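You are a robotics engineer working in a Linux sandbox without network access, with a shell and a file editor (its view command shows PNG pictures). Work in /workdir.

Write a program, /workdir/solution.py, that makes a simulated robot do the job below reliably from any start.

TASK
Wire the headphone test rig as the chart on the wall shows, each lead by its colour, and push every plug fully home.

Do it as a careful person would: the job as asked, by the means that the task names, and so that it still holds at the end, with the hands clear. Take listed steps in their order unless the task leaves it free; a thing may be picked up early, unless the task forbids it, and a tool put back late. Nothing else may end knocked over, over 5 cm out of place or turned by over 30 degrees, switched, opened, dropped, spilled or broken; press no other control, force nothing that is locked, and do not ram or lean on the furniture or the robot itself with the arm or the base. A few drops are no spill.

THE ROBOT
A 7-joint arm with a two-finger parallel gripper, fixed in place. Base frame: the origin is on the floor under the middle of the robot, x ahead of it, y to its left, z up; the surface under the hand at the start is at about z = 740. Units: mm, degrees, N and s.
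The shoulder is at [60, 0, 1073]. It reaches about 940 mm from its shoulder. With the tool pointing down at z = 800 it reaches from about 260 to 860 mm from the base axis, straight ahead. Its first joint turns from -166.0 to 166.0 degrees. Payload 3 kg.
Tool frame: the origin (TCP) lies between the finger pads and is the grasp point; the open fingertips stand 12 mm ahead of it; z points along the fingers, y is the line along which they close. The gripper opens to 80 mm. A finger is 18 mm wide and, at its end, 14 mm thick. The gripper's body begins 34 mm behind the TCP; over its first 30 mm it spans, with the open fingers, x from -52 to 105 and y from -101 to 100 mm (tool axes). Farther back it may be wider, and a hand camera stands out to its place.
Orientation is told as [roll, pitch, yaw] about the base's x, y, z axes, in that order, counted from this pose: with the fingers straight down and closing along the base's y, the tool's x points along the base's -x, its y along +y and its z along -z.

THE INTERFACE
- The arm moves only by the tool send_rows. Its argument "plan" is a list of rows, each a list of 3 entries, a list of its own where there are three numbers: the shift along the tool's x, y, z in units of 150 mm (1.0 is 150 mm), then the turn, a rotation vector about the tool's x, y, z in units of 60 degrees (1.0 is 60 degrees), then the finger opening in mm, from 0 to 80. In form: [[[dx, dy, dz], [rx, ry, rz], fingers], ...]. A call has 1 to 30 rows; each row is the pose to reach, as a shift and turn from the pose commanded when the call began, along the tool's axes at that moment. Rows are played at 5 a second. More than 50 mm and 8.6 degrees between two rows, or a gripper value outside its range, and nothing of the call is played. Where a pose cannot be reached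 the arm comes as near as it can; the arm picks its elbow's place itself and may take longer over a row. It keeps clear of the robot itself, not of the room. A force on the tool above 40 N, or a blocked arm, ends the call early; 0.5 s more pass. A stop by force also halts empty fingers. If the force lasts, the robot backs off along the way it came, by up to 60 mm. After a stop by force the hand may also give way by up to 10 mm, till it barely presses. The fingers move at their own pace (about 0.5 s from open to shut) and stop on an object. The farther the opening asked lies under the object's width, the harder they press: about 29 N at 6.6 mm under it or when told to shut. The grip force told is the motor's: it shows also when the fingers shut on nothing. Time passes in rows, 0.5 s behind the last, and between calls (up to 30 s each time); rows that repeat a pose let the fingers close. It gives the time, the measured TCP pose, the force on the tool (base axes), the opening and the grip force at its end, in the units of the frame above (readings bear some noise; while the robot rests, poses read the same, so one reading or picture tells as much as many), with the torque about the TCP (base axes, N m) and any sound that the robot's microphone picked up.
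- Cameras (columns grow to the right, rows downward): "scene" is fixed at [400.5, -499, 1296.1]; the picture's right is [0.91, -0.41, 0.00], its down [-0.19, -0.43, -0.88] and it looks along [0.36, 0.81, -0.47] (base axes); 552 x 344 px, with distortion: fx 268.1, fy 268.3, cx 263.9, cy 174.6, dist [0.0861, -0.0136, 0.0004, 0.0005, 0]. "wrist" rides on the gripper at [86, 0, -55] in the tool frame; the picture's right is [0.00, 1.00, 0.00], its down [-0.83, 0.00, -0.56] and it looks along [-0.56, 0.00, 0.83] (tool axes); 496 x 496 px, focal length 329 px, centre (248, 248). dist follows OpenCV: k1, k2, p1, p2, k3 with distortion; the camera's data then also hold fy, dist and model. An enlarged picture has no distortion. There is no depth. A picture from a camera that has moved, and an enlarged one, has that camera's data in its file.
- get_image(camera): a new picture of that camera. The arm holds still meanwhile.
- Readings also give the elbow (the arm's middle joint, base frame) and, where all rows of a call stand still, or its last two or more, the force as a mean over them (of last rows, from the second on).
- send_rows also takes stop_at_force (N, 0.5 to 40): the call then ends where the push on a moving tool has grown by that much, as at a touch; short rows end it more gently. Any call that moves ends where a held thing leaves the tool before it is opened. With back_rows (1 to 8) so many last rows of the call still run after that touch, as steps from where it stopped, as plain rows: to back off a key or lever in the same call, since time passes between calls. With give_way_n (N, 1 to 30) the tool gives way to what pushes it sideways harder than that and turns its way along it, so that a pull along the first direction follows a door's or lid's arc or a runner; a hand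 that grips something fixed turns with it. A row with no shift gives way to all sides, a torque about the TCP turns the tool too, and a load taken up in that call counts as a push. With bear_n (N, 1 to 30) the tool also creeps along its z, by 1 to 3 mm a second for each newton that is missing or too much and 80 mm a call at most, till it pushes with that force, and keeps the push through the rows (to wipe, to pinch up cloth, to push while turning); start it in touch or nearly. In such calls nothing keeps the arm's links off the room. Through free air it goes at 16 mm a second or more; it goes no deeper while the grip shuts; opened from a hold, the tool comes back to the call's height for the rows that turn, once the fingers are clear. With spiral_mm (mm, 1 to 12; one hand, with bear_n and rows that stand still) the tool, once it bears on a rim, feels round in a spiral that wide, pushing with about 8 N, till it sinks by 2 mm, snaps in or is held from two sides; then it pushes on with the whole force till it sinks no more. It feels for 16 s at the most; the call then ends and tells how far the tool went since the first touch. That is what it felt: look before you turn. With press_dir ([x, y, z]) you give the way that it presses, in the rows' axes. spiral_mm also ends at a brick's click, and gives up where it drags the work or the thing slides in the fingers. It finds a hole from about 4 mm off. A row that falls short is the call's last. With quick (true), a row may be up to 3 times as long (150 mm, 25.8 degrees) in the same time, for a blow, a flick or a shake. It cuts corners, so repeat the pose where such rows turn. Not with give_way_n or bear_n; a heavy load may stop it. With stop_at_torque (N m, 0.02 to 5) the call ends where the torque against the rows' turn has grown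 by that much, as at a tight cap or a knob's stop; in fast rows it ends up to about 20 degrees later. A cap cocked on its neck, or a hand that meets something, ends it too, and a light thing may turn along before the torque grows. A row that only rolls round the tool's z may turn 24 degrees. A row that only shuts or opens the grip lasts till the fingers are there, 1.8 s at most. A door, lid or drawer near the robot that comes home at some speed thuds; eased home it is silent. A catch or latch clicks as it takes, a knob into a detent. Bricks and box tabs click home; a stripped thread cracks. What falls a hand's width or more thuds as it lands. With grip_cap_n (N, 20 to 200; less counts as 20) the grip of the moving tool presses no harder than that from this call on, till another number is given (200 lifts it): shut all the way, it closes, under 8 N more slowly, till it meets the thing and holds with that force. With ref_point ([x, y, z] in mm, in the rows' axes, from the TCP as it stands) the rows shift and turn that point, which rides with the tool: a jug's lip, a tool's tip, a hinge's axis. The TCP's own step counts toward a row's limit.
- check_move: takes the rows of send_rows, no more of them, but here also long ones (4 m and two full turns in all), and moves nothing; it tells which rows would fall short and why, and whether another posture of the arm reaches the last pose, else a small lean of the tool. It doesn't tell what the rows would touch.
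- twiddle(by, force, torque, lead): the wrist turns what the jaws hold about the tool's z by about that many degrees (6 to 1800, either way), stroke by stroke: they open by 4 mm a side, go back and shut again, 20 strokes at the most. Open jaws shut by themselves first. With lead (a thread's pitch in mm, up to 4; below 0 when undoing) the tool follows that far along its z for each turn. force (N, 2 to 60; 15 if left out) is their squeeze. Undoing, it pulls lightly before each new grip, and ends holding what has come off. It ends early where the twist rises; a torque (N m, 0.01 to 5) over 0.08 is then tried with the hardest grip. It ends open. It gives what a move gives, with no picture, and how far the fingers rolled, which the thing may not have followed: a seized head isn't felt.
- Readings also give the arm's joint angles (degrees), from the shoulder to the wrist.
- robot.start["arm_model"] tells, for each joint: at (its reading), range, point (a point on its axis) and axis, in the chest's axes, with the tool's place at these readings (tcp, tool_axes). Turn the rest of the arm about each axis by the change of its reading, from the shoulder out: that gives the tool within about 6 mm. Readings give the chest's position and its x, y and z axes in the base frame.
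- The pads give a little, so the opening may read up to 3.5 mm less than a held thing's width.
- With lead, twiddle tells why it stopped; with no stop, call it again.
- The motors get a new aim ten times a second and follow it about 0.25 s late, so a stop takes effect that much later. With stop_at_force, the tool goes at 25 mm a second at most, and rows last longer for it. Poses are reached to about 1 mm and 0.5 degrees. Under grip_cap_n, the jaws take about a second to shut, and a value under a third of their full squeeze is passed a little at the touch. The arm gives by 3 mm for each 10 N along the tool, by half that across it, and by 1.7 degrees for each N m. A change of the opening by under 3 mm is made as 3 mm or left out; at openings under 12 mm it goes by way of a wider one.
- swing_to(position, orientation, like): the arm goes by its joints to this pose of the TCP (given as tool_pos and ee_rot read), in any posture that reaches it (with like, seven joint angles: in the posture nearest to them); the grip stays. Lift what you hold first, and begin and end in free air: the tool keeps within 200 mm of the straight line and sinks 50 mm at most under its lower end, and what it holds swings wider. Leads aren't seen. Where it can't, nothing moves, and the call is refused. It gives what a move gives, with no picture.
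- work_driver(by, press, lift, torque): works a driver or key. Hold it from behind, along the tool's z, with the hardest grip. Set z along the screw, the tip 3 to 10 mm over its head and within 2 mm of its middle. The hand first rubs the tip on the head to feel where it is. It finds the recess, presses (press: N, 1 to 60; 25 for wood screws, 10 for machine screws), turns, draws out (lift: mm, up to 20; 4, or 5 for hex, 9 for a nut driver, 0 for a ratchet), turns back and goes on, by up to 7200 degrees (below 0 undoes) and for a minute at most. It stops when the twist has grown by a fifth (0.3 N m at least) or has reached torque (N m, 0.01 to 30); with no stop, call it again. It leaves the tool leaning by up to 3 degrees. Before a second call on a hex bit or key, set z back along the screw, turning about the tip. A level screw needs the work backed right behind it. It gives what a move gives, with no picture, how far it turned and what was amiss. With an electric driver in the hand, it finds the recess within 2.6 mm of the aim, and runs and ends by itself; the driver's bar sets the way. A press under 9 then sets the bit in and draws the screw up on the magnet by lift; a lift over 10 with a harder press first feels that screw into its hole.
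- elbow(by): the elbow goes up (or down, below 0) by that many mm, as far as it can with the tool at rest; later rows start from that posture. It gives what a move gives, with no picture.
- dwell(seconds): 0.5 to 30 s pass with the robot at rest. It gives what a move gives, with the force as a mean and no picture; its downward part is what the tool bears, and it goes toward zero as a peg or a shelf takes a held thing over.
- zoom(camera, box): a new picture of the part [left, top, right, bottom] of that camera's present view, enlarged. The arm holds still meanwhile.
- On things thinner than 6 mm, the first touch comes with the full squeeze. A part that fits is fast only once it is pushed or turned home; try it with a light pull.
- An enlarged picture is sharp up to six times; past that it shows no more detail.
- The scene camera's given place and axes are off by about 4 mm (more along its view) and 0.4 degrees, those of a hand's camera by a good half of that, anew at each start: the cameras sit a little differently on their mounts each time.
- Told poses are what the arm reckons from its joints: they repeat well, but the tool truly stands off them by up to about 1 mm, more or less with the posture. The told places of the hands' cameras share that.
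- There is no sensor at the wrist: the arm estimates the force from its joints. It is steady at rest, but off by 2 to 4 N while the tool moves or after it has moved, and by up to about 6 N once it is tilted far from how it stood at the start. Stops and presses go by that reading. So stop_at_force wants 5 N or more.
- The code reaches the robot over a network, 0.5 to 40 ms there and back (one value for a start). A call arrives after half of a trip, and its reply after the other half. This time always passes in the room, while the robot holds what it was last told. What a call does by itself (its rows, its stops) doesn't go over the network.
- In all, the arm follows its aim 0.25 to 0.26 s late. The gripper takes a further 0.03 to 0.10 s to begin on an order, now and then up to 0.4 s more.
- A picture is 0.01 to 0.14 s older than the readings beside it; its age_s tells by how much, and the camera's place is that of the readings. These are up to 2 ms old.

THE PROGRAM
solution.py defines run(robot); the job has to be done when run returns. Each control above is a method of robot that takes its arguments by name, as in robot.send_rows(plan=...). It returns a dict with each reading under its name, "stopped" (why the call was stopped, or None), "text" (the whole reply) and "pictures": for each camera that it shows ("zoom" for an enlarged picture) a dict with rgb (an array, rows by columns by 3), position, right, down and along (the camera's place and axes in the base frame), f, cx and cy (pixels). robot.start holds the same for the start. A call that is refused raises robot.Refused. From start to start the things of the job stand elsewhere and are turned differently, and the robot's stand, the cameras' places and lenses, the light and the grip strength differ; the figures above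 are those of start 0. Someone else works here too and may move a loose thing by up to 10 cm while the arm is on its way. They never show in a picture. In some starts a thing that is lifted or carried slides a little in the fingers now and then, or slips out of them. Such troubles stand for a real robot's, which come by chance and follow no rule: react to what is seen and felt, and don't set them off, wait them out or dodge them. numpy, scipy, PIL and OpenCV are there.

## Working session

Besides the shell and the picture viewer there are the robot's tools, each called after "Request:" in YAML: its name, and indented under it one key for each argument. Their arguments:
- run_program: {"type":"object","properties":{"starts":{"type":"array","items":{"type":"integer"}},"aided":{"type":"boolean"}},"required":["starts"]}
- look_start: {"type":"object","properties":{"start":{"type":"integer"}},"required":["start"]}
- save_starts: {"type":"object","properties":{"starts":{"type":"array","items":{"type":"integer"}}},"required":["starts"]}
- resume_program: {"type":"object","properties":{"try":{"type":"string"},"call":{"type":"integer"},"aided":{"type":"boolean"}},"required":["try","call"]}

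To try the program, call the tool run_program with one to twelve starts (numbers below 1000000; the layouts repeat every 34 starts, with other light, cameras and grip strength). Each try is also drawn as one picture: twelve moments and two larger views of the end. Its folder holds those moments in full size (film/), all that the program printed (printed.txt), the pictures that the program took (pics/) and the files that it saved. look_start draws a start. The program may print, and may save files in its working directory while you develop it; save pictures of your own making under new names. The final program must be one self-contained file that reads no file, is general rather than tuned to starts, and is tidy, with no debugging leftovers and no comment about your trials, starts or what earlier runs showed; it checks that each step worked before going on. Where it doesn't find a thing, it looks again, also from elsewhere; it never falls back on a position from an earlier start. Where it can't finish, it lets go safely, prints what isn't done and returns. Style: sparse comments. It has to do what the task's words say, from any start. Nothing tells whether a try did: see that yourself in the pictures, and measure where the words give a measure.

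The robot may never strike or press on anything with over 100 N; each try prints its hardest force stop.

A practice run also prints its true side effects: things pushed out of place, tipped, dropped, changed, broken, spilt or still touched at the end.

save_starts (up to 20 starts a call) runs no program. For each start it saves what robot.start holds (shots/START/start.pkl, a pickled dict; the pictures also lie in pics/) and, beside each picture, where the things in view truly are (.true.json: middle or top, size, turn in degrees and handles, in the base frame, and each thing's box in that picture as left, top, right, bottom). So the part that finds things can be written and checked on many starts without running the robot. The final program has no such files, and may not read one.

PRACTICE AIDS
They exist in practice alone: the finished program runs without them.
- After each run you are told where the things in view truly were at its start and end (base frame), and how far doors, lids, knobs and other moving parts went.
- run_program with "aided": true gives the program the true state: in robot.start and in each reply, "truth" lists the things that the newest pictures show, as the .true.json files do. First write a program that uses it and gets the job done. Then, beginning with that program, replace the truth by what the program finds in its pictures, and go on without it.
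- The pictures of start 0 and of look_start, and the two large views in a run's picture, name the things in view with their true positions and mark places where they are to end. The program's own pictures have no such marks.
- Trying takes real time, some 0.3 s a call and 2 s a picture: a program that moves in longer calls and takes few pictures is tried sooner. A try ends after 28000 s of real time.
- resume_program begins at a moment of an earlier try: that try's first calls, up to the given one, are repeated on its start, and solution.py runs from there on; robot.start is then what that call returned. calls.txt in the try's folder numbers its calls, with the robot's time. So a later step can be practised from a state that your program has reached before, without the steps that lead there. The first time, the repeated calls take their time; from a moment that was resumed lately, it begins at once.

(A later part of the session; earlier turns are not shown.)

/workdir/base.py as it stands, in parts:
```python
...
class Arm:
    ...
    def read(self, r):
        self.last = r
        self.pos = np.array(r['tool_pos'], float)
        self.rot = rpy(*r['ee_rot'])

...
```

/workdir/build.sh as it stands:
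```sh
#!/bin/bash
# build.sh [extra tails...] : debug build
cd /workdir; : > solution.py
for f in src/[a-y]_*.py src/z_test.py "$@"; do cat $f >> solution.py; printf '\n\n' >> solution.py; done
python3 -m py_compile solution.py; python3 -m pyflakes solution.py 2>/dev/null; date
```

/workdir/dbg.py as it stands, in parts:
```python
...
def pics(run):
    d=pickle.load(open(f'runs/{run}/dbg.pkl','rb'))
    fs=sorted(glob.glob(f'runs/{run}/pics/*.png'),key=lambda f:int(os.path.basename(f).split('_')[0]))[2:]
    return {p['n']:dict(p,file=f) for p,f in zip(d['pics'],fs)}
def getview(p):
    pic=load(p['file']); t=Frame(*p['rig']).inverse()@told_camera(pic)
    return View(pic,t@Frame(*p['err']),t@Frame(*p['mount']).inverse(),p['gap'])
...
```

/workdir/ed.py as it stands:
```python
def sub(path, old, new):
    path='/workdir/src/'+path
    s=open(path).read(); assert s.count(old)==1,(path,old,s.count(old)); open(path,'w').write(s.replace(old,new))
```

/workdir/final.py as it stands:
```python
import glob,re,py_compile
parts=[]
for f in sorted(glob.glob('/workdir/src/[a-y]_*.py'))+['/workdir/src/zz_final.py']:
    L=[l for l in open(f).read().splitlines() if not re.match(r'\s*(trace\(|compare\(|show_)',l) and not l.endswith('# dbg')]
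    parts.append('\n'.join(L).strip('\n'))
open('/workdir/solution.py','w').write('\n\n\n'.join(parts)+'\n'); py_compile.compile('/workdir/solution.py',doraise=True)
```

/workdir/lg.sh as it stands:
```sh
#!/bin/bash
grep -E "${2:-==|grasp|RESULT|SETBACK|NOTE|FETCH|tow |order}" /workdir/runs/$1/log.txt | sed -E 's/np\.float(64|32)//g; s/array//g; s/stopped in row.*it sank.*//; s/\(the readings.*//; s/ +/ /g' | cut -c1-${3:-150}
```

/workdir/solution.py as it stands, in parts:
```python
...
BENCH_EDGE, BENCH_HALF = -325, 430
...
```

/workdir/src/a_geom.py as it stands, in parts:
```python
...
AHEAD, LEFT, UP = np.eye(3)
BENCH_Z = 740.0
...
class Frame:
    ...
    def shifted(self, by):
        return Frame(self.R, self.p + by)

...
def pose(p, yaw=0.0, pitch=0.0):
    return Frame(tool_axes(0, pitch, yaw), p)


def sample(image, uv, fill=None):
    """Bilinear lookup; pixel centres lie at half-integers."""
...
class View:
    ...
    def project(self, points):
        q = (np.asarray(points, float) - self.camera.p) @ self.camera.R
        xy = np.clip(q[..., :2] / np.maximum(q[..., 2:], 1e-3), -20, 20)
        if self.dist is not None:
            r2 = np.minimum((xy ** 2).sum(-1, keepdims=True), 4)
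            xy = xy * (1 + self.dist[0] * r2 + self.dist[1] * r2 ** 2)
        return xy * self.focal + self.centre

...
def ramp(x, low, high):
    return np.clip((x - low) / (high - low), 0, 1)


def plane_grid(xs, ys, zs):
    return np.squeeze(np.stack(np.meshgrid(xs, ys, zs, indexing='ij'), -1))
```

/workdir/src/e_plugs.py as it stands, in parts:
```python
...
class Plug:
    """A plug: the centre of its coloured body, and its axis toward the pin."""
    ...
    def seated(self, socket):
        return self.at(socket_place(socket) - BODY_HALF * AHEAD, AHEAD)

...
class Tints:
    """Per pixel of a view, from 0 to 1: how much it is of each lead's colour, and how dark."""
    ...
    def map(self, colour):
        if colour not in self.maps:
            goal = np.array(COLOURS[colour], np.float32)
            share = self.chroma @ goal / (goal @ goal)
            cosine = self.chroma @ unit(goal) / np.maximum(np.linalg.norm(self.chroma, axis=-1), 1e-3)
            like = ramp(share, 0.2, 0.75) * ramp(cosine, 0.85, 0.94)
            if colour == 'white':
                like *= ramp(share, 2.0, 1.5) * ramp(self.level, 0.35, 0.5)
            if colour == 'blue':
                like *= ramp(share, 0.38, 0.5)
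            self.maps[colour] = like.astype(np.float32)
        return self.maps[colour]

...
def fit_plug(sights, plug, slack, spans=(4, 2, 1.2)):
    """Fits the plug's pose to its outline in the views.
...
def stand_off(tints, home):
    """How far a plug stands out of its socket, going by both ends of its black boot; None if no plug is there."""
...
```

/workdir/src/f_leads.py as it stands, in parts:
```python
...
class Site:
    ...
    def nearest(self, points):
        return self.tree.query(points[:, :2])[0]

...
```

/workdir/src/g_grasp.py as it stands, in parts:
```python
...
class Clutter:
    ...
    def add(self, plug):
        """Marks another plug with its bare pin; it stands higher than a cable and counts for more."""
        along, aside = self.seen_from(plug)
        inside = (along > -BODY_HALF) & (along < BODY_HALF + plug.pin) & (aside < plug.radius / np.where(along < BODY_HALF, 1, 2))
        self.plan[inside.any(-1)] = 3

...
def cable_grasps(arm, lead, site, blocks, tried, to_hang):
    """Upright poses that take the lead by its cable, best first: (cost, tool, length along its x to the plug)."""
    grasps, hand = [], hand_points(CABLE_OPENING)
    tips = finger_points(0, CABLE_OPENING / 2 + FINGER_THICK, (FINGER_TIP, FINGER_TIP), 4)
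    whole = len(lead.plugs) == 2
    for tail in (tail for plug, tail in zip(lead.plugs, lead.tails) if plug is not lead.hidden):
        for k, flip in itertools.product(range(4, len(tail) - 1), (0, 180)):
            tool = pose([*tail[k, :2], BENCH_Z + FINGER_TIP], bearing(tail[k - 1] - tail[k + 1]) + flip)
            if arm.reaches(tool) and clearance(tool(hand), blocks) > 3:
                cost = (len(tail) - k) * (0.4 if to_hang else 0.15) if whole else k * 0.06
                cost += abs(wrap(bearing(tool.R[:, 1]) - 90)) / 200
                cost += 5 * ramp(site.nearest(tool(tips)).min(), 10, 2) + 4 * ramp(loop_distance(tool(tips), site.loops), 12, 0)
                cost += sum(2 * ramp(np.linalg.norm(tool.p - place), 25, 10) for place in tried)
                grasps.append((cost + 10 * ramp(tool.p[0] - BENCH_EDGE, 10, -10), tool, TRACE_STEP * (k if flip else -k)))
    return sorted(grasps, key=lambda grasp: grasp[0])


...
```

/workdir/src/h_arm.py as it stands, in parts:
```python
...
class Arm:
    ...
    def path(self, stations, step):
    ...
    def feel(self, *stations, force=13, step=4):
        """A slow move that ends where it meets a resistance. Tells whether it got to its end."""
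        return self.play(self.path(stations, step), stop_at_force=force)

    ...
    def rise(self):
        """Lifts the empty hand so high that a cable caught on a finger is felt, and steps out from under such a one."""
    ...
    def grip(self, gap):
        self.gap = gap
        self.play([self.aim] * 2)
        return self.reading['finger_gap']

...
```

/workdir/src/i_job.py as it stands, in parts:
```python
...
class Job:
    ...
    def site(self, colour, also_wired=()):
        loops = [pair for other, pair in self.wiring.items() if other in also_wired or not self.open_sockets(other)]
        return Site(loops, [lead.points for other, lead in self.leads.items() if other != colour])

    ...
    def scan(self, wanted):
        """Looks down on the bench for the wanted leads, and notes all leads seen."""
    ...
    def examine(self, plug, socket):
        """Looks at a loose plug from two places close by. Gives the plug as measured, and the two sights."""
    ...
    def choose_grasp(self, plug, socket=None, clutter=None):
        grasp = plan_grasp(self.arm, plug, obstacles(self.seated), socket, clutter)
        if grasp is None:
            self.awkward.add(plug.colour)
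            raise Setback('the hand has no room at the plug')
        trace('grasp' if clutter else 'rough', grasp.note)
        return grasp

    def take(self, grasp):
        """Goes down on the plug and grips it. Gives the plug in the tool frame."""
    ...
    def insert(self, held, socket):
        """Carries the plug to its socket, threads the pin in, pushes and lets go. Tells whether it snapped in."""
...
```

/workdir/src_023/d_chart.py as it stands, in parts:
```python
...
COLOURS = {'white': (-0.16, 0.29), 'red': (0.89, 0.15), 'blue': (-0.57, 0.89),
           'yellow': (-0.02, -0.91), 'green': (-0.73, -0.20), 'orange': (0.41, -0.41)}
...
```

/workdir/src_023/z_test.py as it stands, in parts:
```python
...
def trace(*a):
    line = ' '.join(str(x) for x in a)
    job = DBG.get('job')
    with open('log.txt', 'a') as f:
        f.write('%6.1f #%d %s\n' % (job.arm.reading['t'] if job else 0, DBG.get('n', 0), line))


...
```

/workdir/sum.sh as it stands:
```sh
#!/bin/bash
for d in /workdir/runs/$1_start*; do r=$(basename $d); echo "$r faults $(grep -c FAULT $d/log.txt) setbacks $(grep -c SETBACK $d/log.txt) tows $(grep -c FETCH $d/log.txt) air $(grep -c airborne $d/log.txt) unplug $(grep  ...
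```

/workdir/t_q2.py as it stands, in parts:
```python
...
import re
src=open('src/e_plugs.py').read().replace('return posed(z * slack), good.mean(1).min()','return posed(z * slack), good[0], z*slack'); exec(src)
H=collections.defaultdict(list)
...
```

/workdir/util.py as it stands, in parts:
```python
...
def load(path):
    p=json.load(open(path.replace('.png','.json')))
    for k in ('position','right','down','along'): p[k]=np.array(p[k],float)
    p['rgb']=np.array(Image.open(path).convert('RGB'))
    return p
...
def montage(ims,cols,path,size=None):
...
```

View /workdir/view/m.png

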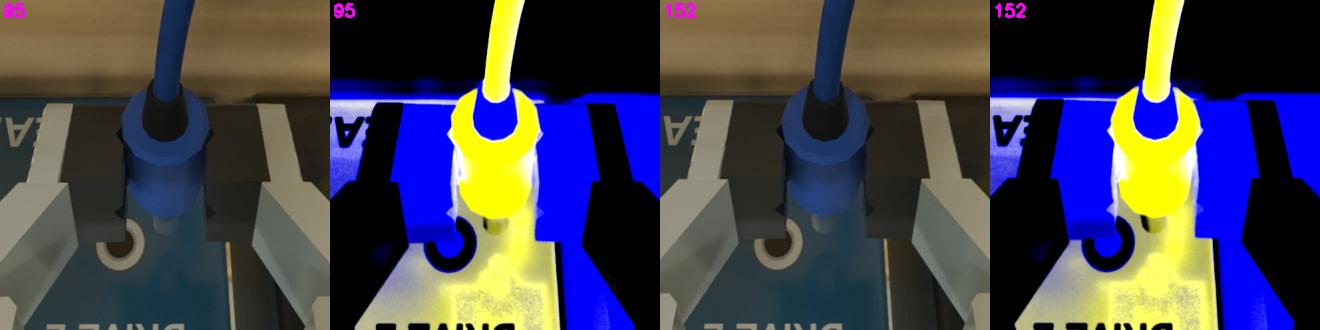

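```bash
cd /workdir && cat > t.py <<'EOF'
from dbg import *
import re
seen=set()
for r in sorted(glob.glob('runs/02[0-6]_*'))[::-1]:
    run=os.path.basename(r); s=run.split('_')[1]
    if s in seen: continue
    L=open(r+'/log.txt').read().splitlines(); on=False; n=None
    for l in L:
        if '==' in l: on='blue 6' in l
        m=re.search(r'#(\d+) carried \[\s*(\S+)\s+(\S+)\s+([\d.]+)\s*\] yaw',l)
        if on and m: n=int(m[1]); c=np.array([float(m[k]) for k in (2,3,4)]); break
    if not n: continue
    seen.add(s); P=pics(run); v=getview(P[n]); t=Tints(v,P[n]['wood']); g=np.array(COLOURS['blue'])
    def f(pts):
        ch=sample(t.chroma,v.project(pts)).reshape(-1,2); m=np.median(ch,0); a=np.degrees(np.arctan2(ch[:,1],ch[:,0]))
        return '%.2f %3.0f±%.0f'%(m@g/(g@g),np.median(a),a.std())
    print(s,'front',f(c+plane_grid([7,9,11],[-2,0,2],[6.8])),'| rear',f(c+plane_grid([-14],[-5.5,5.5],[-1,0,1])),'| cable',f(c+plane_grid([-27,-28,-29],[-.5,.5],[1])),'| teal',f(c+plane_grid([22,26,30],[-5,-6,-7],[7])),f(c+plane_grid([60,70],[-5,0,5],[7])))
EOF
python3 t.py
```

```text
start156 front 1.00 123±1 | rear 0.96 121±1 | cable 1.09 127±1 | teal 0.21 117±5 0.65 139±3
start145 front 1.03 124±1 | rear 0.87 118±1 | cable 1.08 127±1 | teal 0.22 118±4 0.70 139±3
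start142 front 1.02 124±1 | rear 0.76 116±1 | cable 1.03 128±1 | teal 0.16 114±2 0.55 138±4
start140 front 1.04 125±1 | rear 0.88 118±0 | cable 1.08 128±0 | teal 0.24 118±2 0.71 140±3
start122 front 1.05 124±1 | rear 0.99 121±0 | cable 1.10 127±0 | teal 0.23 116±2 0.67 138±3
start111 front 1.04 124±1 | rear 0.98 121±1 | cable 1.10 126±1 | teal 0.25 117±1 0.74 138±3
start110 front 1.03 123±1 | rear 0.88 118±1 | cable 1.06 128±1 | teal 0.20 116±4 0.61 140±4
start108 front 1.05 123±1 | rear 0.65 112±1 | cable 1.03 128±1 | teal 0.26 116±1 0.69 139±3
start106 front 1.06 125±1 | rear 0.80 117±1 | cable 1.06 128±1 | teal 0.19 119±2 0.69 142±3
start125 front 1.03 124±1 | rear 0.92 119±0 | cable 1.09 127±1 | teal 0.24 119±3 0.70 139±2
start121 front 1.03 124±1 | rear 0.87 117±1 | cable 1.07 127±1 | teal 0.22 114±3 0.67 138±3
start119 front 1.03 124±2 | rear 0.99 123±2 | cable 1.10 127±0 | teal 0.29 125±5 0.67 140±3
start116 front 1.05 124±1 | rear 0.86 117±1 | cable 1.13 128±1 | teal 0.18 117±4 0.68 142±3
start115 front 1.02 124±1 | rear 0.92 118±0 | cable 1.15 127±0 | teal 0.22 118±89 0.68 139±3
start124 front 1.06 124±1 | rear 0.78 113±1 | cable 1.12 127±1 | teal 0.22 115±8 0.65 141±3
start123 front 1.05 124±1 | rear 0.88 118±1 | cable 1.08 128±1 | teal 0.18 116±8 0.64 138±4
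start120 front 1.04 124±1 | rear 0.97 120±0 | cable 1.11 127±1 | teal 0.25 117±2 0.73 139±2
start117 front 1.05 124±1 | rear 0.98 121±0 | cable 1.10 127±1 | teal 0.20 120±2 0.67 139±3
start114 front 1.03 124±1 | rear 0.76 115±0 | cable 1.01 127±0 | teal 0.28 118±3 0.74 138±2
start107 front 1.08 124±2 | rear 0.98 120±1 | cable 1.14 129±2 | teal 0.26 122±4 0.72 139±3
start105 front 1.05 125±1 | rear 0.79 116±1 | cable 1.08 128±1 | teal 0.19 118±5 0.65 139±3
start88 front 1.09 125±1 | rear 0.76 114±2 | cable 1.07 128±1 | teal 0.35 125±6 0.58 135±4
start77 front 1.06 125±1 | rear 0.91 119±1 | cable 1.07 128±1 | teal 0.22 117±1 0.69 140±3
start72 front 1.04 124±1 | rear 0.87 117±1 | cable 1.07 127±1 | teal 0.14 123±5 0.57 138±4
start6 front 1.01 122±1 | rear 0.84 114±1 | cable 1.08 127±1 | teal 0.31 118±3 0.77 138±2
start53 front 1.01 123±1 | rear 0.85 116±1 | cable 1.09 128±1 | teal 0.22 119±3 0.70 141±2
start50 front 1.04 126±1 | rear 0.78 116±1 | cable 1.03 129±0 | teal 0.14 122±5 0.57 138±4
start46 front 1.03 124±1 | rear 0.90 117±1 | cable 1.09 127±0 | teal 0.22 118±2 0.66 139±3
start34 front 1.05 124±1 | rear 0.82 116±1 | cable 1.04 129±1 | teal 0.20 116±5 0.64 139±4
start78 front 1.04 124±2 | rear 0.96 120±1 | cable 1.11 126±1 | teal 0.26 117±2 0.73 138±2
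start75 front 1.08 125±1 | rear 1.01 121±0 | cable 1.11 127±0 | teal 0.23 118±3 0.70 140±2
start45 front 1.04 123±1 | rear 0.92 119±0 | cable 1.10 128±0 | teal 0.26 114±4 0.71 139±3
```

```bash
cd /workdir && cat > t.py <<'EOF'
from dbg import *
import re
seen=set(); out=[]; so=[]
for r in sorted(glob.glob('runs/02[2-6]_*'))[::-1]:
    run=os.path.basename(r); s=run.split('_')[1]
    if s in seen: continue
    L=open(r+'/log.txt').read().splitlines(); on=False; n=None
    for l in L:
        if '==' in l: on='blue 6' in l
        m=re.search(r'#(\d+) carried \[\s*(\S+)\s+(\S+)\s+([\d.]+)\s*\] yaw',l)
        if on and m: n=int(m[1]); c=np.array([float(m[k]) for k in (2,3,4)]); break
    if not n: continue
    seen.add(s); P=pics(run); t=Tints(getview(P[n]),P[n]['wood'])
    p,q,e=fit_plug([t],Plug('blue',True,c,AHEAD),[2.5,1,1.2,1,3])
    out.append([*(p.centre-c),np.degrees(p.axis[2]),q,e])
    n=int([l for l in L if 'RESULT blue 6' in l][-1].split('#')[1].split()[0])
    so.append([stand_off(Tints(getview(P[n]),P[n]['wood']),Plug('blue',True).seated(6)),stand_off.score])
print(len(out)); print(np.percentile(np.hstack([out,so]),[0,10,50,90,100],axis=0).round(2))
EOF
python3 t.py; python3 - <<'EOF'
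import sys; sys.path.insert(0,'/workdir')
from ed import sub
sub('e_plugs.py', "like *= ramp(share, 0.38, 0.5)\n", "like *= ramp(share, 0.38, 0.5) * ramp(self.chroma @ np.float32([1, 0.9]), -0.05, 0.05)  # not teal\n")
EOF
python3 t.py
```

```text
21
[[-4.07 -0.45  0.14 -1.47  0.78  0.42 -0.5   0.99]
 [-3.7  -0.29  0.6  -1.25  0.85  0.66 -0.4   0.99]
 [-2.72  0.    0.93 -0.66  0.92  0.88 -0.1   1.  ]
 [-1.25  0.15  1.43 -0.27  0.97  1.    0.4   1.  ]
 [-0.73  0.44  2.57  4.69  1.    1.    0.5   1.  ]]
21
[[-4.16 -0.32  0.12 -1.42  0.85  0.96 -0.6   0.98]
 [-3.69 -0.23  0.51 -1.25  0.93  0.96 -0.4   0.99]
 [-2.76  0.    0.9  -0.74  0.97  1.   -0.1   0.99]
 [-1.17  0.17  1.44 -0.27  0.99  1.    0.4   1.  ]
 [-0.89  0.39  2.18 -0.12  1.    1.    0.5   1.  ]]
```

```bash
cd /workdir && cat > t.py <<'EOF'
import glob,re,collections,numpy as np
E=collections.defaultdict(list); Z=collections.defaultdict(list); S=collections.defaultdict(list); Q=collections.defaultdict(list)
for r in sorted(glob.glob('runs/02[236]_*')):
    key=None; L=open(r+'/log.txt').read().splitlines()
    for k,l in enumerate(L):
        m=re.search(r'== (\w+ \d+)',l)
        if m: key=m[1]
        if ' ends ' in l: E[key].append(float(l.split()[-1]))
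        m=re.search(r'carried fit.*err \[(.*?)\]',l)
        if m: Z[key].append(float(m[1].split()[2]))
        m=re.search(r'RESULT (\w+ \d+) \S+ ([\d.]+)',l)
        if m: S[m[1]].append(float(m[2]))
        if ' stereo ' in l: Q[key].append(min(map(float,re.findall(r'\[([^\]]*)\]',L[k-1])[-1].split())))
for k in sorted(E): print(k,'ends',np.sort(E[k])[:3].round(2),'zerr',np.percentile(Z[k] or [0],[0,50,100]).round(1),'standoff',np.sort(S[k])[:2],'stereo',np.sort(Q[k])[:3])
EOF
python3 t.py
```

```text
blue 4 ends [0.89 1.   1.  ] zerr [-0.4  0.4  1.2] standoff [0.99 0.99] stereo [1. 1. 1.]
blue 6 ends [0.25 0.27 0.31] zerr [-0.7  0.8  3.5] standoff [0.73 0.99] stereo [0.99 1.   1.  ]
green 10 ends [0. 1. 1.] zerr [-1.6 -0.3  1.1] standoff [0.99 1.  ] stereo [1. 1. 1.]
green 8 ends [1. 1. 1.] zerr [-1.2 -0.2  0.9] standoff [1. 1.] stereo [1. 1. 1.]
orange 11 ends [0.67 0.97 1.  ] zerr [-1.   0.   1.2] standoff [0.92 0.92] stereo [1. 1. 1.]
orange 9 ends [0.78 0.89 1.  ] zerr [-0.6  0.   0.3] standoff [0.92 0.92] stereo [0.97 1.   1.  ]
red 1 ends [0. 0. 0.] zerr [-1.3 -0.2  5.4] standoff [0.97 0.97] stereo [1. 1. 1.]
red 3 ends [1. 1. 1.] zerr [-1.  -0.1  0.7] standoff [0.96 0.96] stereo [1. 1. 1.]
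white 0 ends [0.12 0.77 0.78] zerr [-0.8 -0.1  0.4] standoff [0.94 0.94] stereo [0.12 0.79 0.88]
white 2 ends [0.89 0.95 1.  ] zerr [-1.5 -0.3  0.9] standoff [0.96 0.96] stereo [0.71 0.91 0.91]
yellow 5 ends [0.89 0.89 0.89] zerr [-0.8  0.2  1.5] standoff [0.94 0.94] stereo [0.97 1.   1.  ]
yellow 7 ends [0.78 0.89 0.89] zerr [-1.4  0.2  1. ] standoff [0.93 0.94] stereo [0.97 0.97 0.97]
```

```bash
cd /workdir && grep -B3 -A3 -E "ends 0\.(0|1)" runs/02[236]_*/log.txt | grep -vE " fit (red|white|green) " | sed 's/runs.//; s/.log.txt//; s/  */ /g' | cut -c1-150
```

```text
022_start114- 42.7 #26 carried [-46.3 260. 785.5] yaw -0 tilt 0.1 | err [ 0. -0.1 -0.4] yaw -0.2 | true z 785.9 tilt 3
022_start114- 42.7 #26 carried fit [-46.1 260.1 785.3] yaw -1 tilt 3.9 | err [ 0.2 0. -0.6] yaw -0.5 | true z 785.9 tilt 3
022_start114: 42.7 #26 ends 0.11554672
022_start114- 42.7 #26 SETBACK white the plug has slid in the fingers
022_start114- 42.7 #26 NOTE put down [-54. 175. 755.] [-129. 190. 758.]
022_start114- 63.2 #32 found white [-116. 192. 746.] -10 0.8 0.78
--
022_start114- 502.3 #293 carried [-46.6 217.7 785. ] yaw 0 tilt 0.2 | err [-1. -0.7 0.4] yaw 1.3 | true z 784.6 tilt 12
022_start114- 502.3 #293 carried fit [-43.1 217.9 785.2] yaw -0 tilt 4.7 | err [ 2.5 -0.5 0.6] yaw 0.7 | true z 784.6 tilt 12
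022_start114: 502.3 #293 ends 0.0
022_start114- 502.3 #293 SETBACK red the plug has slid in the fingers
022_start114- 502.3 #293 NOTE put down [-185. 297. 754.] [-200. 207. 757.]
022_start114- 526.2 #299 found red [-199. 215. 746.] 90 0.95 0.95
--
023_start111- 551.3 #295 carried [-45.8 218.5 785.3] yaw -0 tilt 0.0 | err [-0.8 -0.3 7.2] yaw 1.9 | true z 778.1 tilt 28
023_start111- 551.3 #295 carried fit [-46.2 218.5 783.5] yaw 0 tilt 2.2 | err [-1.2 -0.3 5.4] yaw 2.0 | true z 778.1 tilt 28
023_start111: 551.3 #295 ends 0.0
023_start111- 551.3 #295 SETBACK red the plug has slid in the fingers
023_start111- 551.3 #295 NOTE put down [-257. 175. 753.] [-227. 175. 756.]
023_start111- 577.4 #301 NOTE unwind [2.5, -20.1, 45.9, 157.4, 21.4, 46.6, -55.4] [44.6, 10.2, 0.9, 111.4, 0.3, 84.6, 0.6]
--
023_start116- 85.0 #50 carried [ -46. -218.6 785.4] yaw -0 tilt 0.0 | err [ 3.2 -0.1 2.6] yaw -3.2 | true z 782.8 tilt 5
023_start116- 85.0 #50 carried fit [ -47.8 -218.6 783.4] yaw -1 tilt 0.7 | err [ 1.3 -0.1 0.6] yaw -3.5 | true z 782.8 tilt 5
023_start116: 85.0 #50 ends 0.0
023_start116- 85.0 #50 SETBACK green the plug has slid in the fingers
023_start116- 85.0 #50 NOTE put down [-231. -297. 754.] [-156. -222. 757.]
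023_start116- 108.7 #56 NOTE unwind [62.3, 10.3, -49.9, 135.3, 0.3, 36.0, 75.1] [30.6, 22.7, -14.1, 95.1, -6.7, 85.9, -26.9]
--
023_start125- 641.6 #366 carried [-45.6 243.6 785.1] yaw 0 tilt -0.1 | err [ 1.6 -0.5 5.2] yaw 15.1 | true z 779.9 tilt 32
023_start125- 641.6 #366 carried fit [-45.2 243.4 783.8] yaw 0 tilt 3.1 | err [ 2. -0.6 3.8] yaw 15.0 | true z 779.9 tilt 32
023_start125: 641.6 #366 ends 0.0
023_start125- 641.6 #366 SETBACK red the plug has slid in the fingers
023_start125- 641.6 #366 NOTE put down [-191. 297. 754.] [-206. 207. 757.]
023_start125- 666.7 #372 found red [-206. 214. 746.] 100 1.0 0.95
```

```bash
cd /workdir && cat > src/zz_exp.py <<'EOF'


_chart = Job.study_chart


def exp_chart(self):
    _chart(self)
    arm = self.arm
    self.scan(list(self.wiring))
    lead = min((l for l in self.leads.values() if l.front[0] < -70 and abs(l.front[1]) < 300), key=lambda l: -l.front[0] - min(self.site(l.colour).nearest(l.points).min(), 40) * 3)
    plug, _ = self.examine(lead.plugs[0], None)
    self.take(self.choose_grasp(plug))
    y = plug.centre[1]
    goal = pose([-375, y + 30, BENCH_Z + 25], 120)
    arm.feel(*map(arm.eased, arm.path([arm.aim.shifted(UP * 60), pose([-200, y + 100, BENCH_Z + 70], 70), goal], 30)), step=10)
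    arm.grip(30)
    self.grasp = None
    arm.rise()
    trace('FAULT edge', lead.colour)


Job.study_chart = exp_chart
EOF
./build.sh src/zz_exp.py
```

```text
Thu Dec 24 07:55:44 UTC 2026
```

Request:
run_program:
  starts: [216,180,185,177]
  aided: true

```text
start 216: the program ran to its end; ended at 885 s after 471 calls; force stops 0; side effects: none; picture: runs/032_start216/film.png
truly, at the start (base frame, mm): white lead middle [406.0, 483.0, 743.0]; red lead middle [246.0, 596.0, 743.0]; blue lead middle [523.0, 267.0, 743.0]; blue plug middle [589.0, 353.0, 747.0], turned -51.0 degrees; blue plug middle [622.0, 313.0, 747.0], turned -51.0 degrees; yellow lead middle [459.0, 320.0, 743.0]; yellow plug middle [481.0, 427.0, 747.0], turned -25.0 degrees; yellow plug middle [528.0, 404.0, 747.0], turned -25.0 degrees; green lead middle [788.0, 129.0, 743.0]; green plug middle [836.0, 219.0, 746.0], turned -43.0 degrees; green plug middle [874.0, 183.0, 746.0], turned -43.0 degrees; orange lead middle [668.0, 152.0, 743.0]; orange plug middle [681.0, 253.0, 746.0], turned -22.0 degrees; orange plug middle [729.0, 233.0, 746.0], turned -22.0 degrees
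truly, at the end (base frame, mm): white lead middle [399.0, 548.0, 767.0]; white plug middle [505.0, 574.0, 785.0], turned -45.0 degrees; red lead middle [428.0, 518.0, 769.0]; red plug middle [455.0, 624.0, 785.0], turned -45.0 degrees; red plug middle [535.0, 544.0, 785.0], turned -45.0 degrees; blue lead middle [538.0, 409.0, 766.0]; blue plug middle [570.0, 520.0, 785.0], turned -45.0 degrees; blue plug middle [649.0, 441.0, 785.0], turned -45.0 degrees; yellow lead middle [566.0, 380.0, 767.0]; yellow plug middle [600.0, 491.0, 785.0], turned -45.0 degrees; yellow plug middle [679.0, 412.0, 785.0], turned -45.0 degrees; green lead middle [676.0, 270.0, 769.0]; green plug middle [703.0, 376.0, 785.0], turned -45.0 degrees; green plug middle [782.0, 297.0, 785.0], turned -45.0 degrees; orange lead middle [709.0, 239.0, 767.0]; orange plug middle [733.0, 346.0, 785.0], turned -45.0 degrees
seated 12

start 180: the program ran to its end; ended at 964 s after 556 calls; force stops 0; side effects: none; picture: runs/032_start180/film.png
truly, at the start (base frame, mm): white lead middle [381.0, 301.0, 743.0]; white plug middle [468.0, 353.0, 746.0], turned -74.0 degrees; white plug middle [483.0, 302.0, 746.0], turned -74.0 degrees; red lead middle [293.0, 330.0, 743.0]; red plug middle [357.0, 409.0, 746.0], turned -54.0 degrees; red plug middle [387.0, 367.0, 746.0], turned -54.0 degrees; blue lead middle [598.0, 150.0, 743.0]; blue plug middle [677.0, 225.0, 747.0], turned -61.0 degrees; blue plug middle [703.0, 179.0, 747.0], turned -61.0 degrees; yellow lead middle [549.0, 246.0, 743.0]; yellow plug middle [608.0, 338.0, 747.0], turned -47.0 degrees; yellow plug middle [644.0, 300.0, 747.0], turned -47.0 degrees; green lead middle [788.0, 28.0, 743.0]; green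 plug middle [875.0, 80.0, 746.0], turned -74.0 degrees; green plug middle [889.0, 30.0, 746.0], turned -74.0 degrees; orange lead middle [698.0, 68.0, 743.0]
truly, at the end (base frame, mm): white lead middle [470.0, 406.0, 765.0]; white plug middle [496.0, 512.0, 785.0], turned -45.0 degrees; white plug middle [576.0, 433.0, 785.0], turned -45.0 degrees; red lead middle [500.0, 376.0, 768.0]; red plug middle [526.0, 482.0, 785.0], turned -45.0 degrees; red plug middle [605.0, 403.0, 785.0], turned -45.0 degrees; blue lead middle [608.0, 269.0, 772.0]; blue plug middle [720.0, 300.0, 785.0], turned 135.0 degrees; blue plug middle [641.0, 379.0, 785.0], turned 135.0 degrees; yellow lead middle [640.0, 238.0, 764.0]; yellow plug middle [670.0, 349.0, 785.0], turned -45.0 degrees; yellow plug middle [750.0, 270.0, 785.0], turned -45.0 degrees; green lead middle [746.0, 129.0, 768.0]; green plug middle [774.0, 235.0, 785.0], turned -45.0 degrees; green plug middle [853.0, 155.0, 785.0], turned -44.0 degrees; orange lead middle [777.0, 99.0, 766.0]
seated 12

start 185: the program ran to its end; ended at 996 s after 536 calls; force stops 0; side effects: none; picture: runs/032_start185/film.png
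truly, at the start (base frame, mm): white lead middle [456.0, 275.0, 743.0]; white plug middle [495.0, 368.0, 746.0], turned -37.0 degrees; white plug middle [537.0, 337.0, 746.0], turned -37.0 degrees; red lead middle [324.0, 442.0, 743.0]; red plug middle [408.0, 499.0, 746.0], turned -71.0 degrees; red plug middle [425.0, 450.0, 746.0], turned -71.0 degrees; blue lead middle [581.0, 85.0, 745.0]; blue plug middle [642.0, 177.0, 747.0], turned -49.0 degrees; blue plug middle [677.0, 133.0, 747.0], turned -46.0 degrees; yellow lead middle [508.0, 176.0, 743.0]; yellow plug middle [559.0, 272.0, 747.0], turned -42.0 degrees; yellow plug middle [598.0, 238.0, 747.0], turned -42.0 degrees; green lead middle [808.0, -178.0, 743.0]; green plug middle [802.0, -76.0, 746.0], turned -12.0 degrees; green plug middle [853.0, -87.0, 746.0], turned -12.0 degrees; orange lead middle [660.0, 75.0, 743.0]
truly, at the end (base frame, mm): white lead middle [469.0, 336.0, 767.0]; white plug middle [496.0, 441.0, 785.0], turned -45.0 degrees; white plug middle [576.0, 362.0, 785.0], turned -45.0 degrees; red lead middle [499.0, 306.0, 768.0]; red plug middle [526.0, 412.0, 785.0], turned -45.0 degrees; red plug middle [605.0, 332.0, 785.0], turned -45.0 degrees; blue lead middle [609.0, 197.0, 767.0]; blue plug middle [641.0, 308.0, 785.0], turned -45.0 degrees; blue plug middle [720.0, 229.0, 785.0], turned -45.0 degrees; yellow lead middle [640.0, 167.0, 773.0]; yellow plug middle [750.0, 199.0, 785.0], turned 135.0 degrees; yellow plug middle [670.0, 279.0, 785.0], turned 135.0 degrees; green lead middle [746.0, 58.0, 768.0]; green plug middle [774.0, 164.0, 785.0], turned -45.0 degrees; green plug middle [853.0, 85.0, 785.0], turned -45.0 degrees; orange lead middle [777.0, 28.0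, 766.0]
seated 12

start 177: the program ran to its end; ended at 873 s after 438 calls; force stops 0; side effects: none; picture: runs/032_start177/film.png
truly, at the start (base frame, mm): white lead middle [465.0, -34.0, 743.0]; white plug middle [562.0, -5.0, 746.0], turned -88.0 degrees; white plug middle [564.0, -57.0, 746.0], turned -88.0 degrees; red lead middle [553.0, 34.0, 743.0]; red plug middle [644.0, 73.0, 746.0], turned -79.0 degrees; red plug middle [654.0, 22.0, 746.0], turned -79.0 degrees; blue lead middle [527.0, -177.0, 743.0]; blue plug middle [636.0, -164.0, 747.0], turned -97.0 degrees; blue plug middle [629.0, -216.0, 747.0], turned -97.0 degrees; yellow lead middle [544.0, -94.0, 743.0]; yellow plug middle [652.0, -71.0, 747.0], turned -94.0 degrees; yellow plug middle [648.0, -123.0, 747.0], turned -94.0 degrees; green lead middle [517.0, -477.0, 743.0]; green plug middle [610.0, -437.0, 746.0], turned -81.0 degrees; green plug middle [618.0, -488.0, 746.0], turned -81.0 degrees; orange lead middle [574.0, -333.0, 743.0]
truly, at the end (base frame, mm): white lead middle [620.0, 55.0, 765.0]; white plug middle [713.0, 111.0, 785.0], turned -90.0 degrees; white plug middle [713.0, -1.0, 785.0], turned -90.0 degrees; red lead middle [619.0, 17.0, 768.0]; red plug middle [713.0, 69.0, 785.0], turned -90.0 degrees; red plug middle [713.0, -43.0, 785.0], turned -90.0 degrees; blue lead middle [620.0, -142.0, 770.0]; blue plug middle [721.0, -85.0, 785.0], turned -90.0 degrees; blue plug middle [721.0, -197.0, 785.0], turned -90.0 degrees; yellow lead middle [619.0, -186.0, 767.0]; yellow plug middle [721.0, -127.0, 785.0], turned -90.0 degrees; yellow plug middle [721.0, -239.0, 785.0], turned -90.0 degrees; green lead middle [619.0, -337.0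, 767.0]; green plug middle [713.0, -281.0, 785.0], turned -90.0 degrees; green plug middle [713.0, -393.0, 785.0], turned -90.0 degrees; orange lead middle [619.0, -378.0, 768.0]
seated 12
```

```bash
cd /workdir && ./sum.sh 032; for s in 216 180 185 177; do c=$(grep "FAULT edge" runs/032_start$s/log.txt | awk '{print $NF}'); echo $s $c; ./lg.sh 032_start$s "FETCH $c|== $c|SETBACK|airb" 110; done; python3 - <<'EOF'
from dbg import *
ims=[]
for s in (216,180,185,177):
    S=pickle.load(open(f'runs/032_start{s}/dbg.pkl','rb'))['scans']; ims+=S[1:4]
montage(ims,3,'view/m.png',(480,214))
EOF
```

```text
032_start177 faults 1 setbacks 1 tows 5 air 2 unplug 0 snag 0 wiggle 1 left 0 thud 0 | 0.0 -0.1 1.0 -0.2 -0.2 0.1 -0.6 0.0 -0.6 -0.4 -0.2 -0.2 
032_start180 faults 1 setbacks 5 tows 6 air 0 unplug 0 snag 0 wiggle 0 left 0 thud 0 | -0.3 0.0 -0.3 -0.3 -0.8 -0.3 -0.3 -0.6 -0.6 -0.7 -0.3 -0.3 
032_start185 faults 1 setbacks 1 tows 7 air 1 unplug 0 snag 0 wiggle 0 left 0 thud 0 | 0.5 0.5 0.3 0.3 0.0 0.1 -0.1 -0.2 0.0 0.1 0.1 0.1 
032_start216 faults 1 setbacks 0 tows 6 air 1 unplug 0 snag 0 wiggle 0 left 0 thud 0 | 0.3 0.2 0.2 0.4 0.0 0.2 -0.2 0.9 0.2 -0.3 0.1 0.3 
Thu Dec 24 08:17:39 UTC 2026
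216 orange
 352.0 #181 FETCH orange [-313. -220.] [-315. -280.] -7 -45
 362.9 #187 NOTE airborne
 422.9 #202 == orange 11 [(([-215., -299.]), -9), (([-163., -151.]), 76)] [-1, 0] 0.0
 457.8 #224 == orange 9 [(([-171., -142.]), 82)] [0] 0.0
180 blue
 665.7 #367 FETCH blue [-305. -172.] [-315. -12.] -55 -45
 670.5 #369 SETBACK blue the cable is not where it was seen
 700.4 #389 FETCH blue [-299. -168.] [-315. -28.] -47 -45
 706.7 #391 SETBACK blue the cable is not where it was seen
 736.0 #411 FETCH blue [-302. -170.] [-315. -30.] -51 -45
 744.0 #413 SETBACK blue the cable is not where it was seen
 773.4 #433 == blue 4 [(([-259., -72.]), 10), (([-113., -133.]), -68)] [] 11.6
 819.8 #463 == blue 6 [(([-337., 21.]), -160)] [0] 8.0
 827.2 #467 SETBACK blue the plug is not where it was seen
 846.0 #479 == blue 6 [(([-337., 21.]), -158)] [0] 8.0
 852.5 #483 SETBACK blue the plug is not where it was seen
 872.4 #497 FETCH blue [-298. 30.] [-196. 55.] 9 9
 898.2 #509 == blue 6 [(([-252., 26.]), -133)] [0] 1.6
185 yellow
 760.2 #414 FETCH yellow [-373. 8.] [-315. 8.] -120 -135
 767.8 #416 SETBACK yellow the cable is not where it was seen
 801.3 #438 FETCH yellow [-312. 83.] [-290. 143.] 17 45
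 813.5 #444 NOTE airborne
 869.5 #453 FETCH yellow [-299. 43.] [-349. 76.] -34 -52
 896.0 #467 == yellow 7 [(([-203., 27.]), -16), (([-177., 97.]), 85)] [] 7.8
 933.9 #489 == yellow 5 [(([-219., 110.]), 81)] [0] 0.0
177 blue
 106.0 #45 FETCH blue [-392. -59.] [-340. 41.] 16 45
 120.6 #51 SETBACK blue the fingers did not close on the cable alone
 173.0 #71 FETCH blue [-315. -36.] [-315. -16.] 16 -60
 190.6 #77 NOTE airborne
 337.3 #140 NOTE airborne
 558.2 #251 == blue 4 [(([-171., 111.]), 21), (([-212., -38.]), -102)] [0, -1] 0.3
 594.7 #273 == blue 6 [(([-222., -34.]), -74)] [0] 0.0
```

View /workdir/view/m.png

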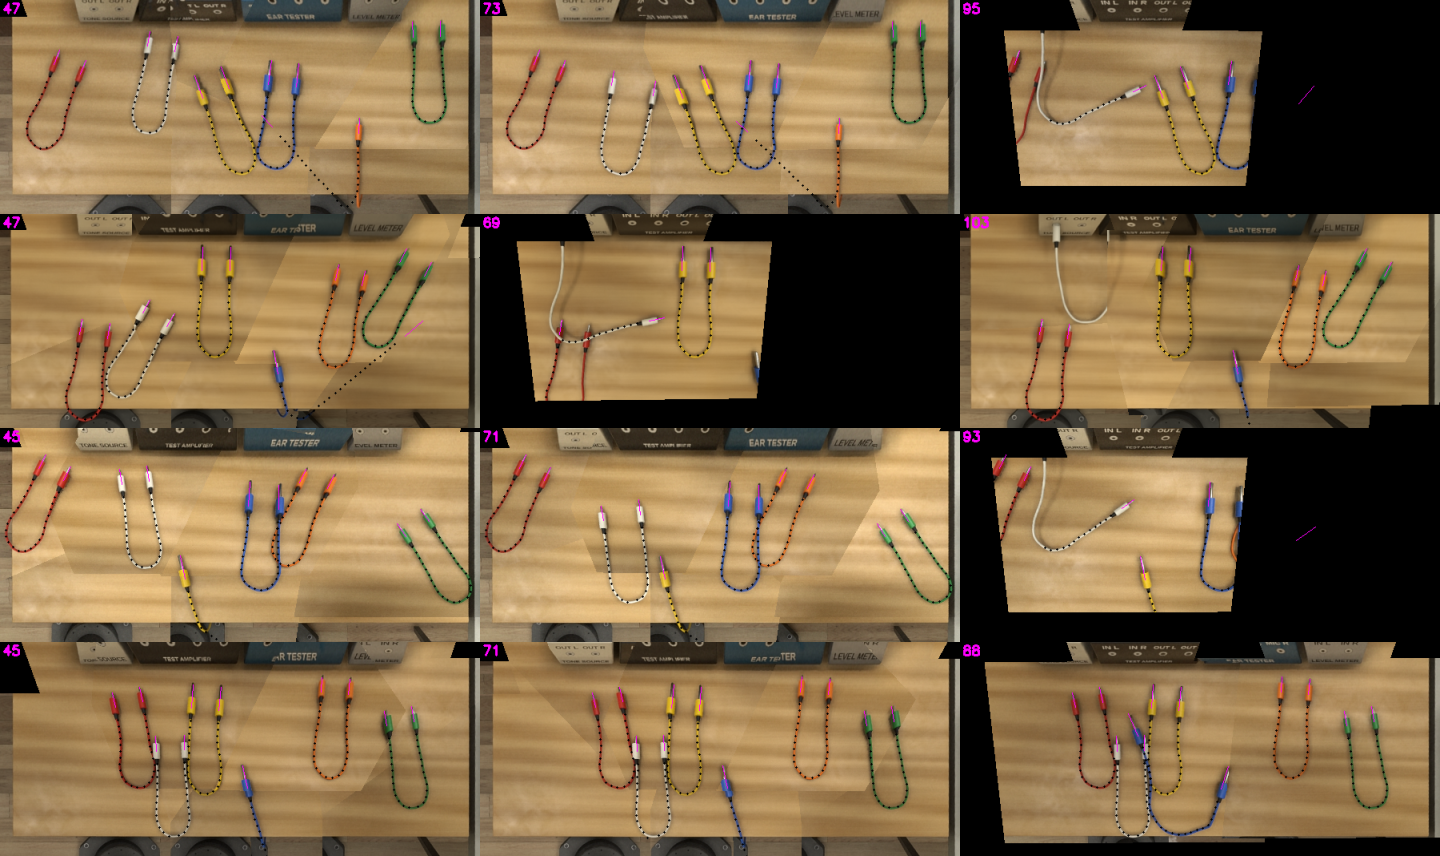

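```bash
cd /workdir && python3 - <<'EOF'
import sys; sys.path.insert(0,'/workdir')
from ed import sub
sub('g_grasp.py', '''(0, 180)):
            tool = pose(''', '''(0, 180)):
            if tail[k, 0] < BENCH_EDGE - 10:
                break
            tool = pose(''')
EOF
python3 final.py && wc solution.py && (python3 -m pyflakes solution.py; python3 -m pycodestyle --max-line-length=130 solution.py | head); awk 'length>125{print FILENAME": "FNR": "length}' solution.py; grep -n "#\|trace\|dbg\|DBG\|truth\|open(" solution.py; python3 - <<'EOF'
import ast,collections
t=ast.parse(open('/workdir/solution.py').read())
loads=collections.Counter(n.id for n in ast.walk(t) if isinstance(n,ast.Name) and isinstance(n.ctx,ast.Load))
attrs=collections.Counter(n.attr for n in ast.walk(t) if isinstance(n,ast.Attribute) and isinstance(n.ctx,ast.Load))
for n in ast.walk(t):
    if isinstance(n,(ast.FunctionDef,ast.ClassDef)) and not loads[n.name] and not attrs[n.name] and not n.name.startswith('__'): print('unused def',n.name)
    if isinstance(n,ast.Attribute) and isinstance(n.ctx,ast.Store) and not attrs[n.attr]: print('unused attr',n.attr)
    if isinstance(n,ast.FunctionDef):
        L={m.id for m in ast.walk(n) if isinstance(m,ast.Name) and isinstance(m.ctx,ast.Load)}
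        for m in ast.walk(n):
            if isinstance(m,ast.Name) and isinstance(m.ctx,ast.Store) and m.id not in L and m.id!='_': print('unused local',n.name,m.id)
        for a in n.args.args:
            if a.arg not in L and a.arg!='self': print('unused arg',n.name,a.arg)
for n in t.body:
    if isinstance(n,ast.Assign):
        for m in ast.walk(n):
            if isinstance(m,ast.Name) and isinstance(m.ctx,ast.Store) and not loads[m.id]: print('unused const',m.id)
import builtins
defined={n.id for n in ast.walk(t) if isinstance(n,ast.Name) and isinstance(n.ctx,ast.Store)}|{n.name for n in ast.walk(t) if isinstance(n,(ast.FunctionDef,ast.ClassDef,ast.ExceptHandler))}|{n.arg for n in ast.walk(t) if isinstance(n,ast.arg)}|{n.asname or n.name for n in ast.walk(t) if isinstance(n,ast.alias)}
print('undefined',set(loads)-defined-set(dir(builtins)))
EOF
```

```text
 1625  9624 79246 solution.py
solution.py: 347: 127
solution.py: 779: 130
solution.py: 843: 131
solution.py: 864: 128
solution.py: 888: 131
solution.py: 907: 128
solution.py: 1337: 126
solution.py: 1377: 128
solution.py: 1401: 127
solution.py: 1508: 131
18:# The rig. Its frame: x into the front panels, y to the left, origin on the floor under their middle.
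335:# Chroma of each lead, counted from that of the bench's wood.
371:FRONT_EDGE, REAR_EDGE = slice(20, 29), slice(29, None)  # among the points of an outline
430:                like *= ramp(share, 0.38, 0.5) * ramp(self.chroma @ np.float32([1, 0.9]), -0.05, 0.05)  # not teal
558:def trace_cable(sights, plug, length=CABLE_LENGTH // 2):
578:    path = trace_cable(sights, plug, CABLE_LENGTH)
714:DEEPEST = 11.3  # how far toward the fingertips a plug may sit
935:CRAMPED = 255  # the arm twists itself where its wrist comes nearer to the shoulder
936:GIVE = 0.25  # mm per N of a level push
1048:        # The robot's own aim isn't told; with no load it is where the tool stands, give or take some friction.
1121:FLUSH = 2.4  # a plug that measures no farther from its panel is home
1264:        self.leads[colour] = Lead(plugs, [trace_cable(self.sights, plug) for plug in plugs], *hidden)
1508:        beside = before.shifted(13 * np.sign(arm.shoulder[1] - mouth[1]) * LEFT)  # the socket's ring would blur the plug's outline
undefined set()
python3.13: No module named pyflakes
python3.13: No module named pycodestyle
```

```bash
cd /workdir && awk 'length>120{print FILENAME":"FNR": "$0}' src/[a-y]_*.py | grep -v "trace(\|# dbg"
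```

```text
src/c_calib.py:92:             at = np.column_stack([tries[:, 0] - y * np.sin(angle), tries[:, 1] + y * np.cos(angle), SOCKET_Z + 0 * angle])
src/d_chart.py:13:     """Finds the chart's row of dots, spaced like the sockets and two of a colour. Gives {colour: its two sockets}, or None."""
src/f_leads.py:36:     """An unfinished lead: its loose plugs, the left one first, and the cable behind each. hidden is a plug only inferred."""
src/f_leads.py:62:         return any((tints.at(other.colour, points) - tints.at(self.colour, points) > 0.45).sum() > 1 for tints in sights)
src/f_leads.py:76:     """How far a plug lies to the side of the socket that its lead's other end goes to, counted toward its own socket."""
src/f_leads.py:107:         return 8 * self.covered(plug) + ramp(loop_distance(plug.footprint(), self.loops), 35, 10) + 2.5 * crowding + edges
src/g_grasp.py:31:     """Upright blocks (x from, x to, y from, y to, top): the rig, its ear couplers, the next table's tray, seated plugs."""
src/g_grasp.py:68:         inside = (along > -BODY_HALF) & (along < BODY_HALF + plug.pin) & (aside < plug.radius / np.where(along < BODY_HALF, 1, 2))
src/g_grasp.py:132:             best = min(best, (roll * 0.12 + pose_cost(arm, placing(held, tip, side * roll), 2 * held.radius, blocks), side * roll))
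src/g_grasp.py:137:     """The best grasp that keeps `floor` over the bench, or None; with a socket, one that lets the plug be seated there."""
src/g_grasp.py:138:     options = sorted((abs(back - 4) * 0.15 + (skew / 20) ** 2 + abs(pitch + 8) * 0.06 + abs(roll) * 0.3 + (5 - play) * 0.3,
src/g_grasp.py:153:             grasp.crowding = 8 * over.mean() + 25 * swept.mean() + 12 * under.mean() + 2 * under.max() * max(grasp.depth - 8, 0)
src/g_grasp.py:178:         return site.cost(plug) + np.linalg.norm(shift) / 60 + 8 * (strain + crossing) + pose_cost(arm, tool, grasp.opening, blocks)
src/g_grasp.py:197:                 cost += 5 * ramp(site.nearest(tool(tips)).min(), 10, 2) + 4 * ramp(loop_distance(tool(tips), site.loops), 12, 0)
src/g_grasp.py:199:                 grasps.append((cost + 10 * ramp(tool.p[0] - BENCH_EDGE, 10, -10), tool, TRACE_STEP * (k if flip else -k)))
src/g_grasp.py:204:     """Gives where to take the cable, where to bring it so that the plugs come free, and the lead as it will lie; or None.
src/g_grasp.py:217:             cost += min(wiring_cost(moved, sockets, end, site) for end in (0, -1)) + 0.5 * sum(map(site.cost, moved.plugs))
src/g_grasp.py:219:             if (cost < best[0] and arm.reaches(arm.eased(goal)) and abs(arm.wrist_turn(goal) - arm.wrist_turn(tool)) < 150
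src/h_arm.py:179:         """A pose that shows the target clear of the fingers, from `slant` off the vertical or as near as reach allows."""
src/i_job.py:153:         """Whether a loose lead has to be lifted right up: it hangs over the edge, is crossed or is linked with another."""
src/i_job.py:165:                       key=lambda end: wiring_cost(lead, sockets, end, site) + 1.5 * max(self.begun[sockets[end]] - 1, 0))
src/i_job.py:225:             in_the_way = loop_distance(other.points if self.tangled(other) else other.bight[None], [self.wiring[colour]]) < 35
src/i_job.py:266:         plan = plan_tow(arm, lead, hitches, self.open_sockets(colour), self.anchor(colour), site, later, blocks, limit, tangled)
src/i_job.py:294:             way[1:1] = [start.shifted((long + 20) * UP)] + [goal.shifted(ahead * trail + high * UP) for ahead, high in descent]
src/i_job.py:310:         for tool in min(sides, key=lambda tool: tool.p[0] / 200 + pose_cost(arm, tool, 25, obstacles(self.seated))), hover:
src/i_job.py:414:         beside = before.shifted(13 * np.sign(arm.shoulder[1] - mouth[1]) * LEFT)  # the socket's ring would blur the plug's outline
src/i_job.py:415:         arm.go(arm.aim.shifted(AHEAD * min(-60 - arm.aim.p[0], 0)), before.shifted(UP * 30), before, beside, step=20, rest=2)
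```

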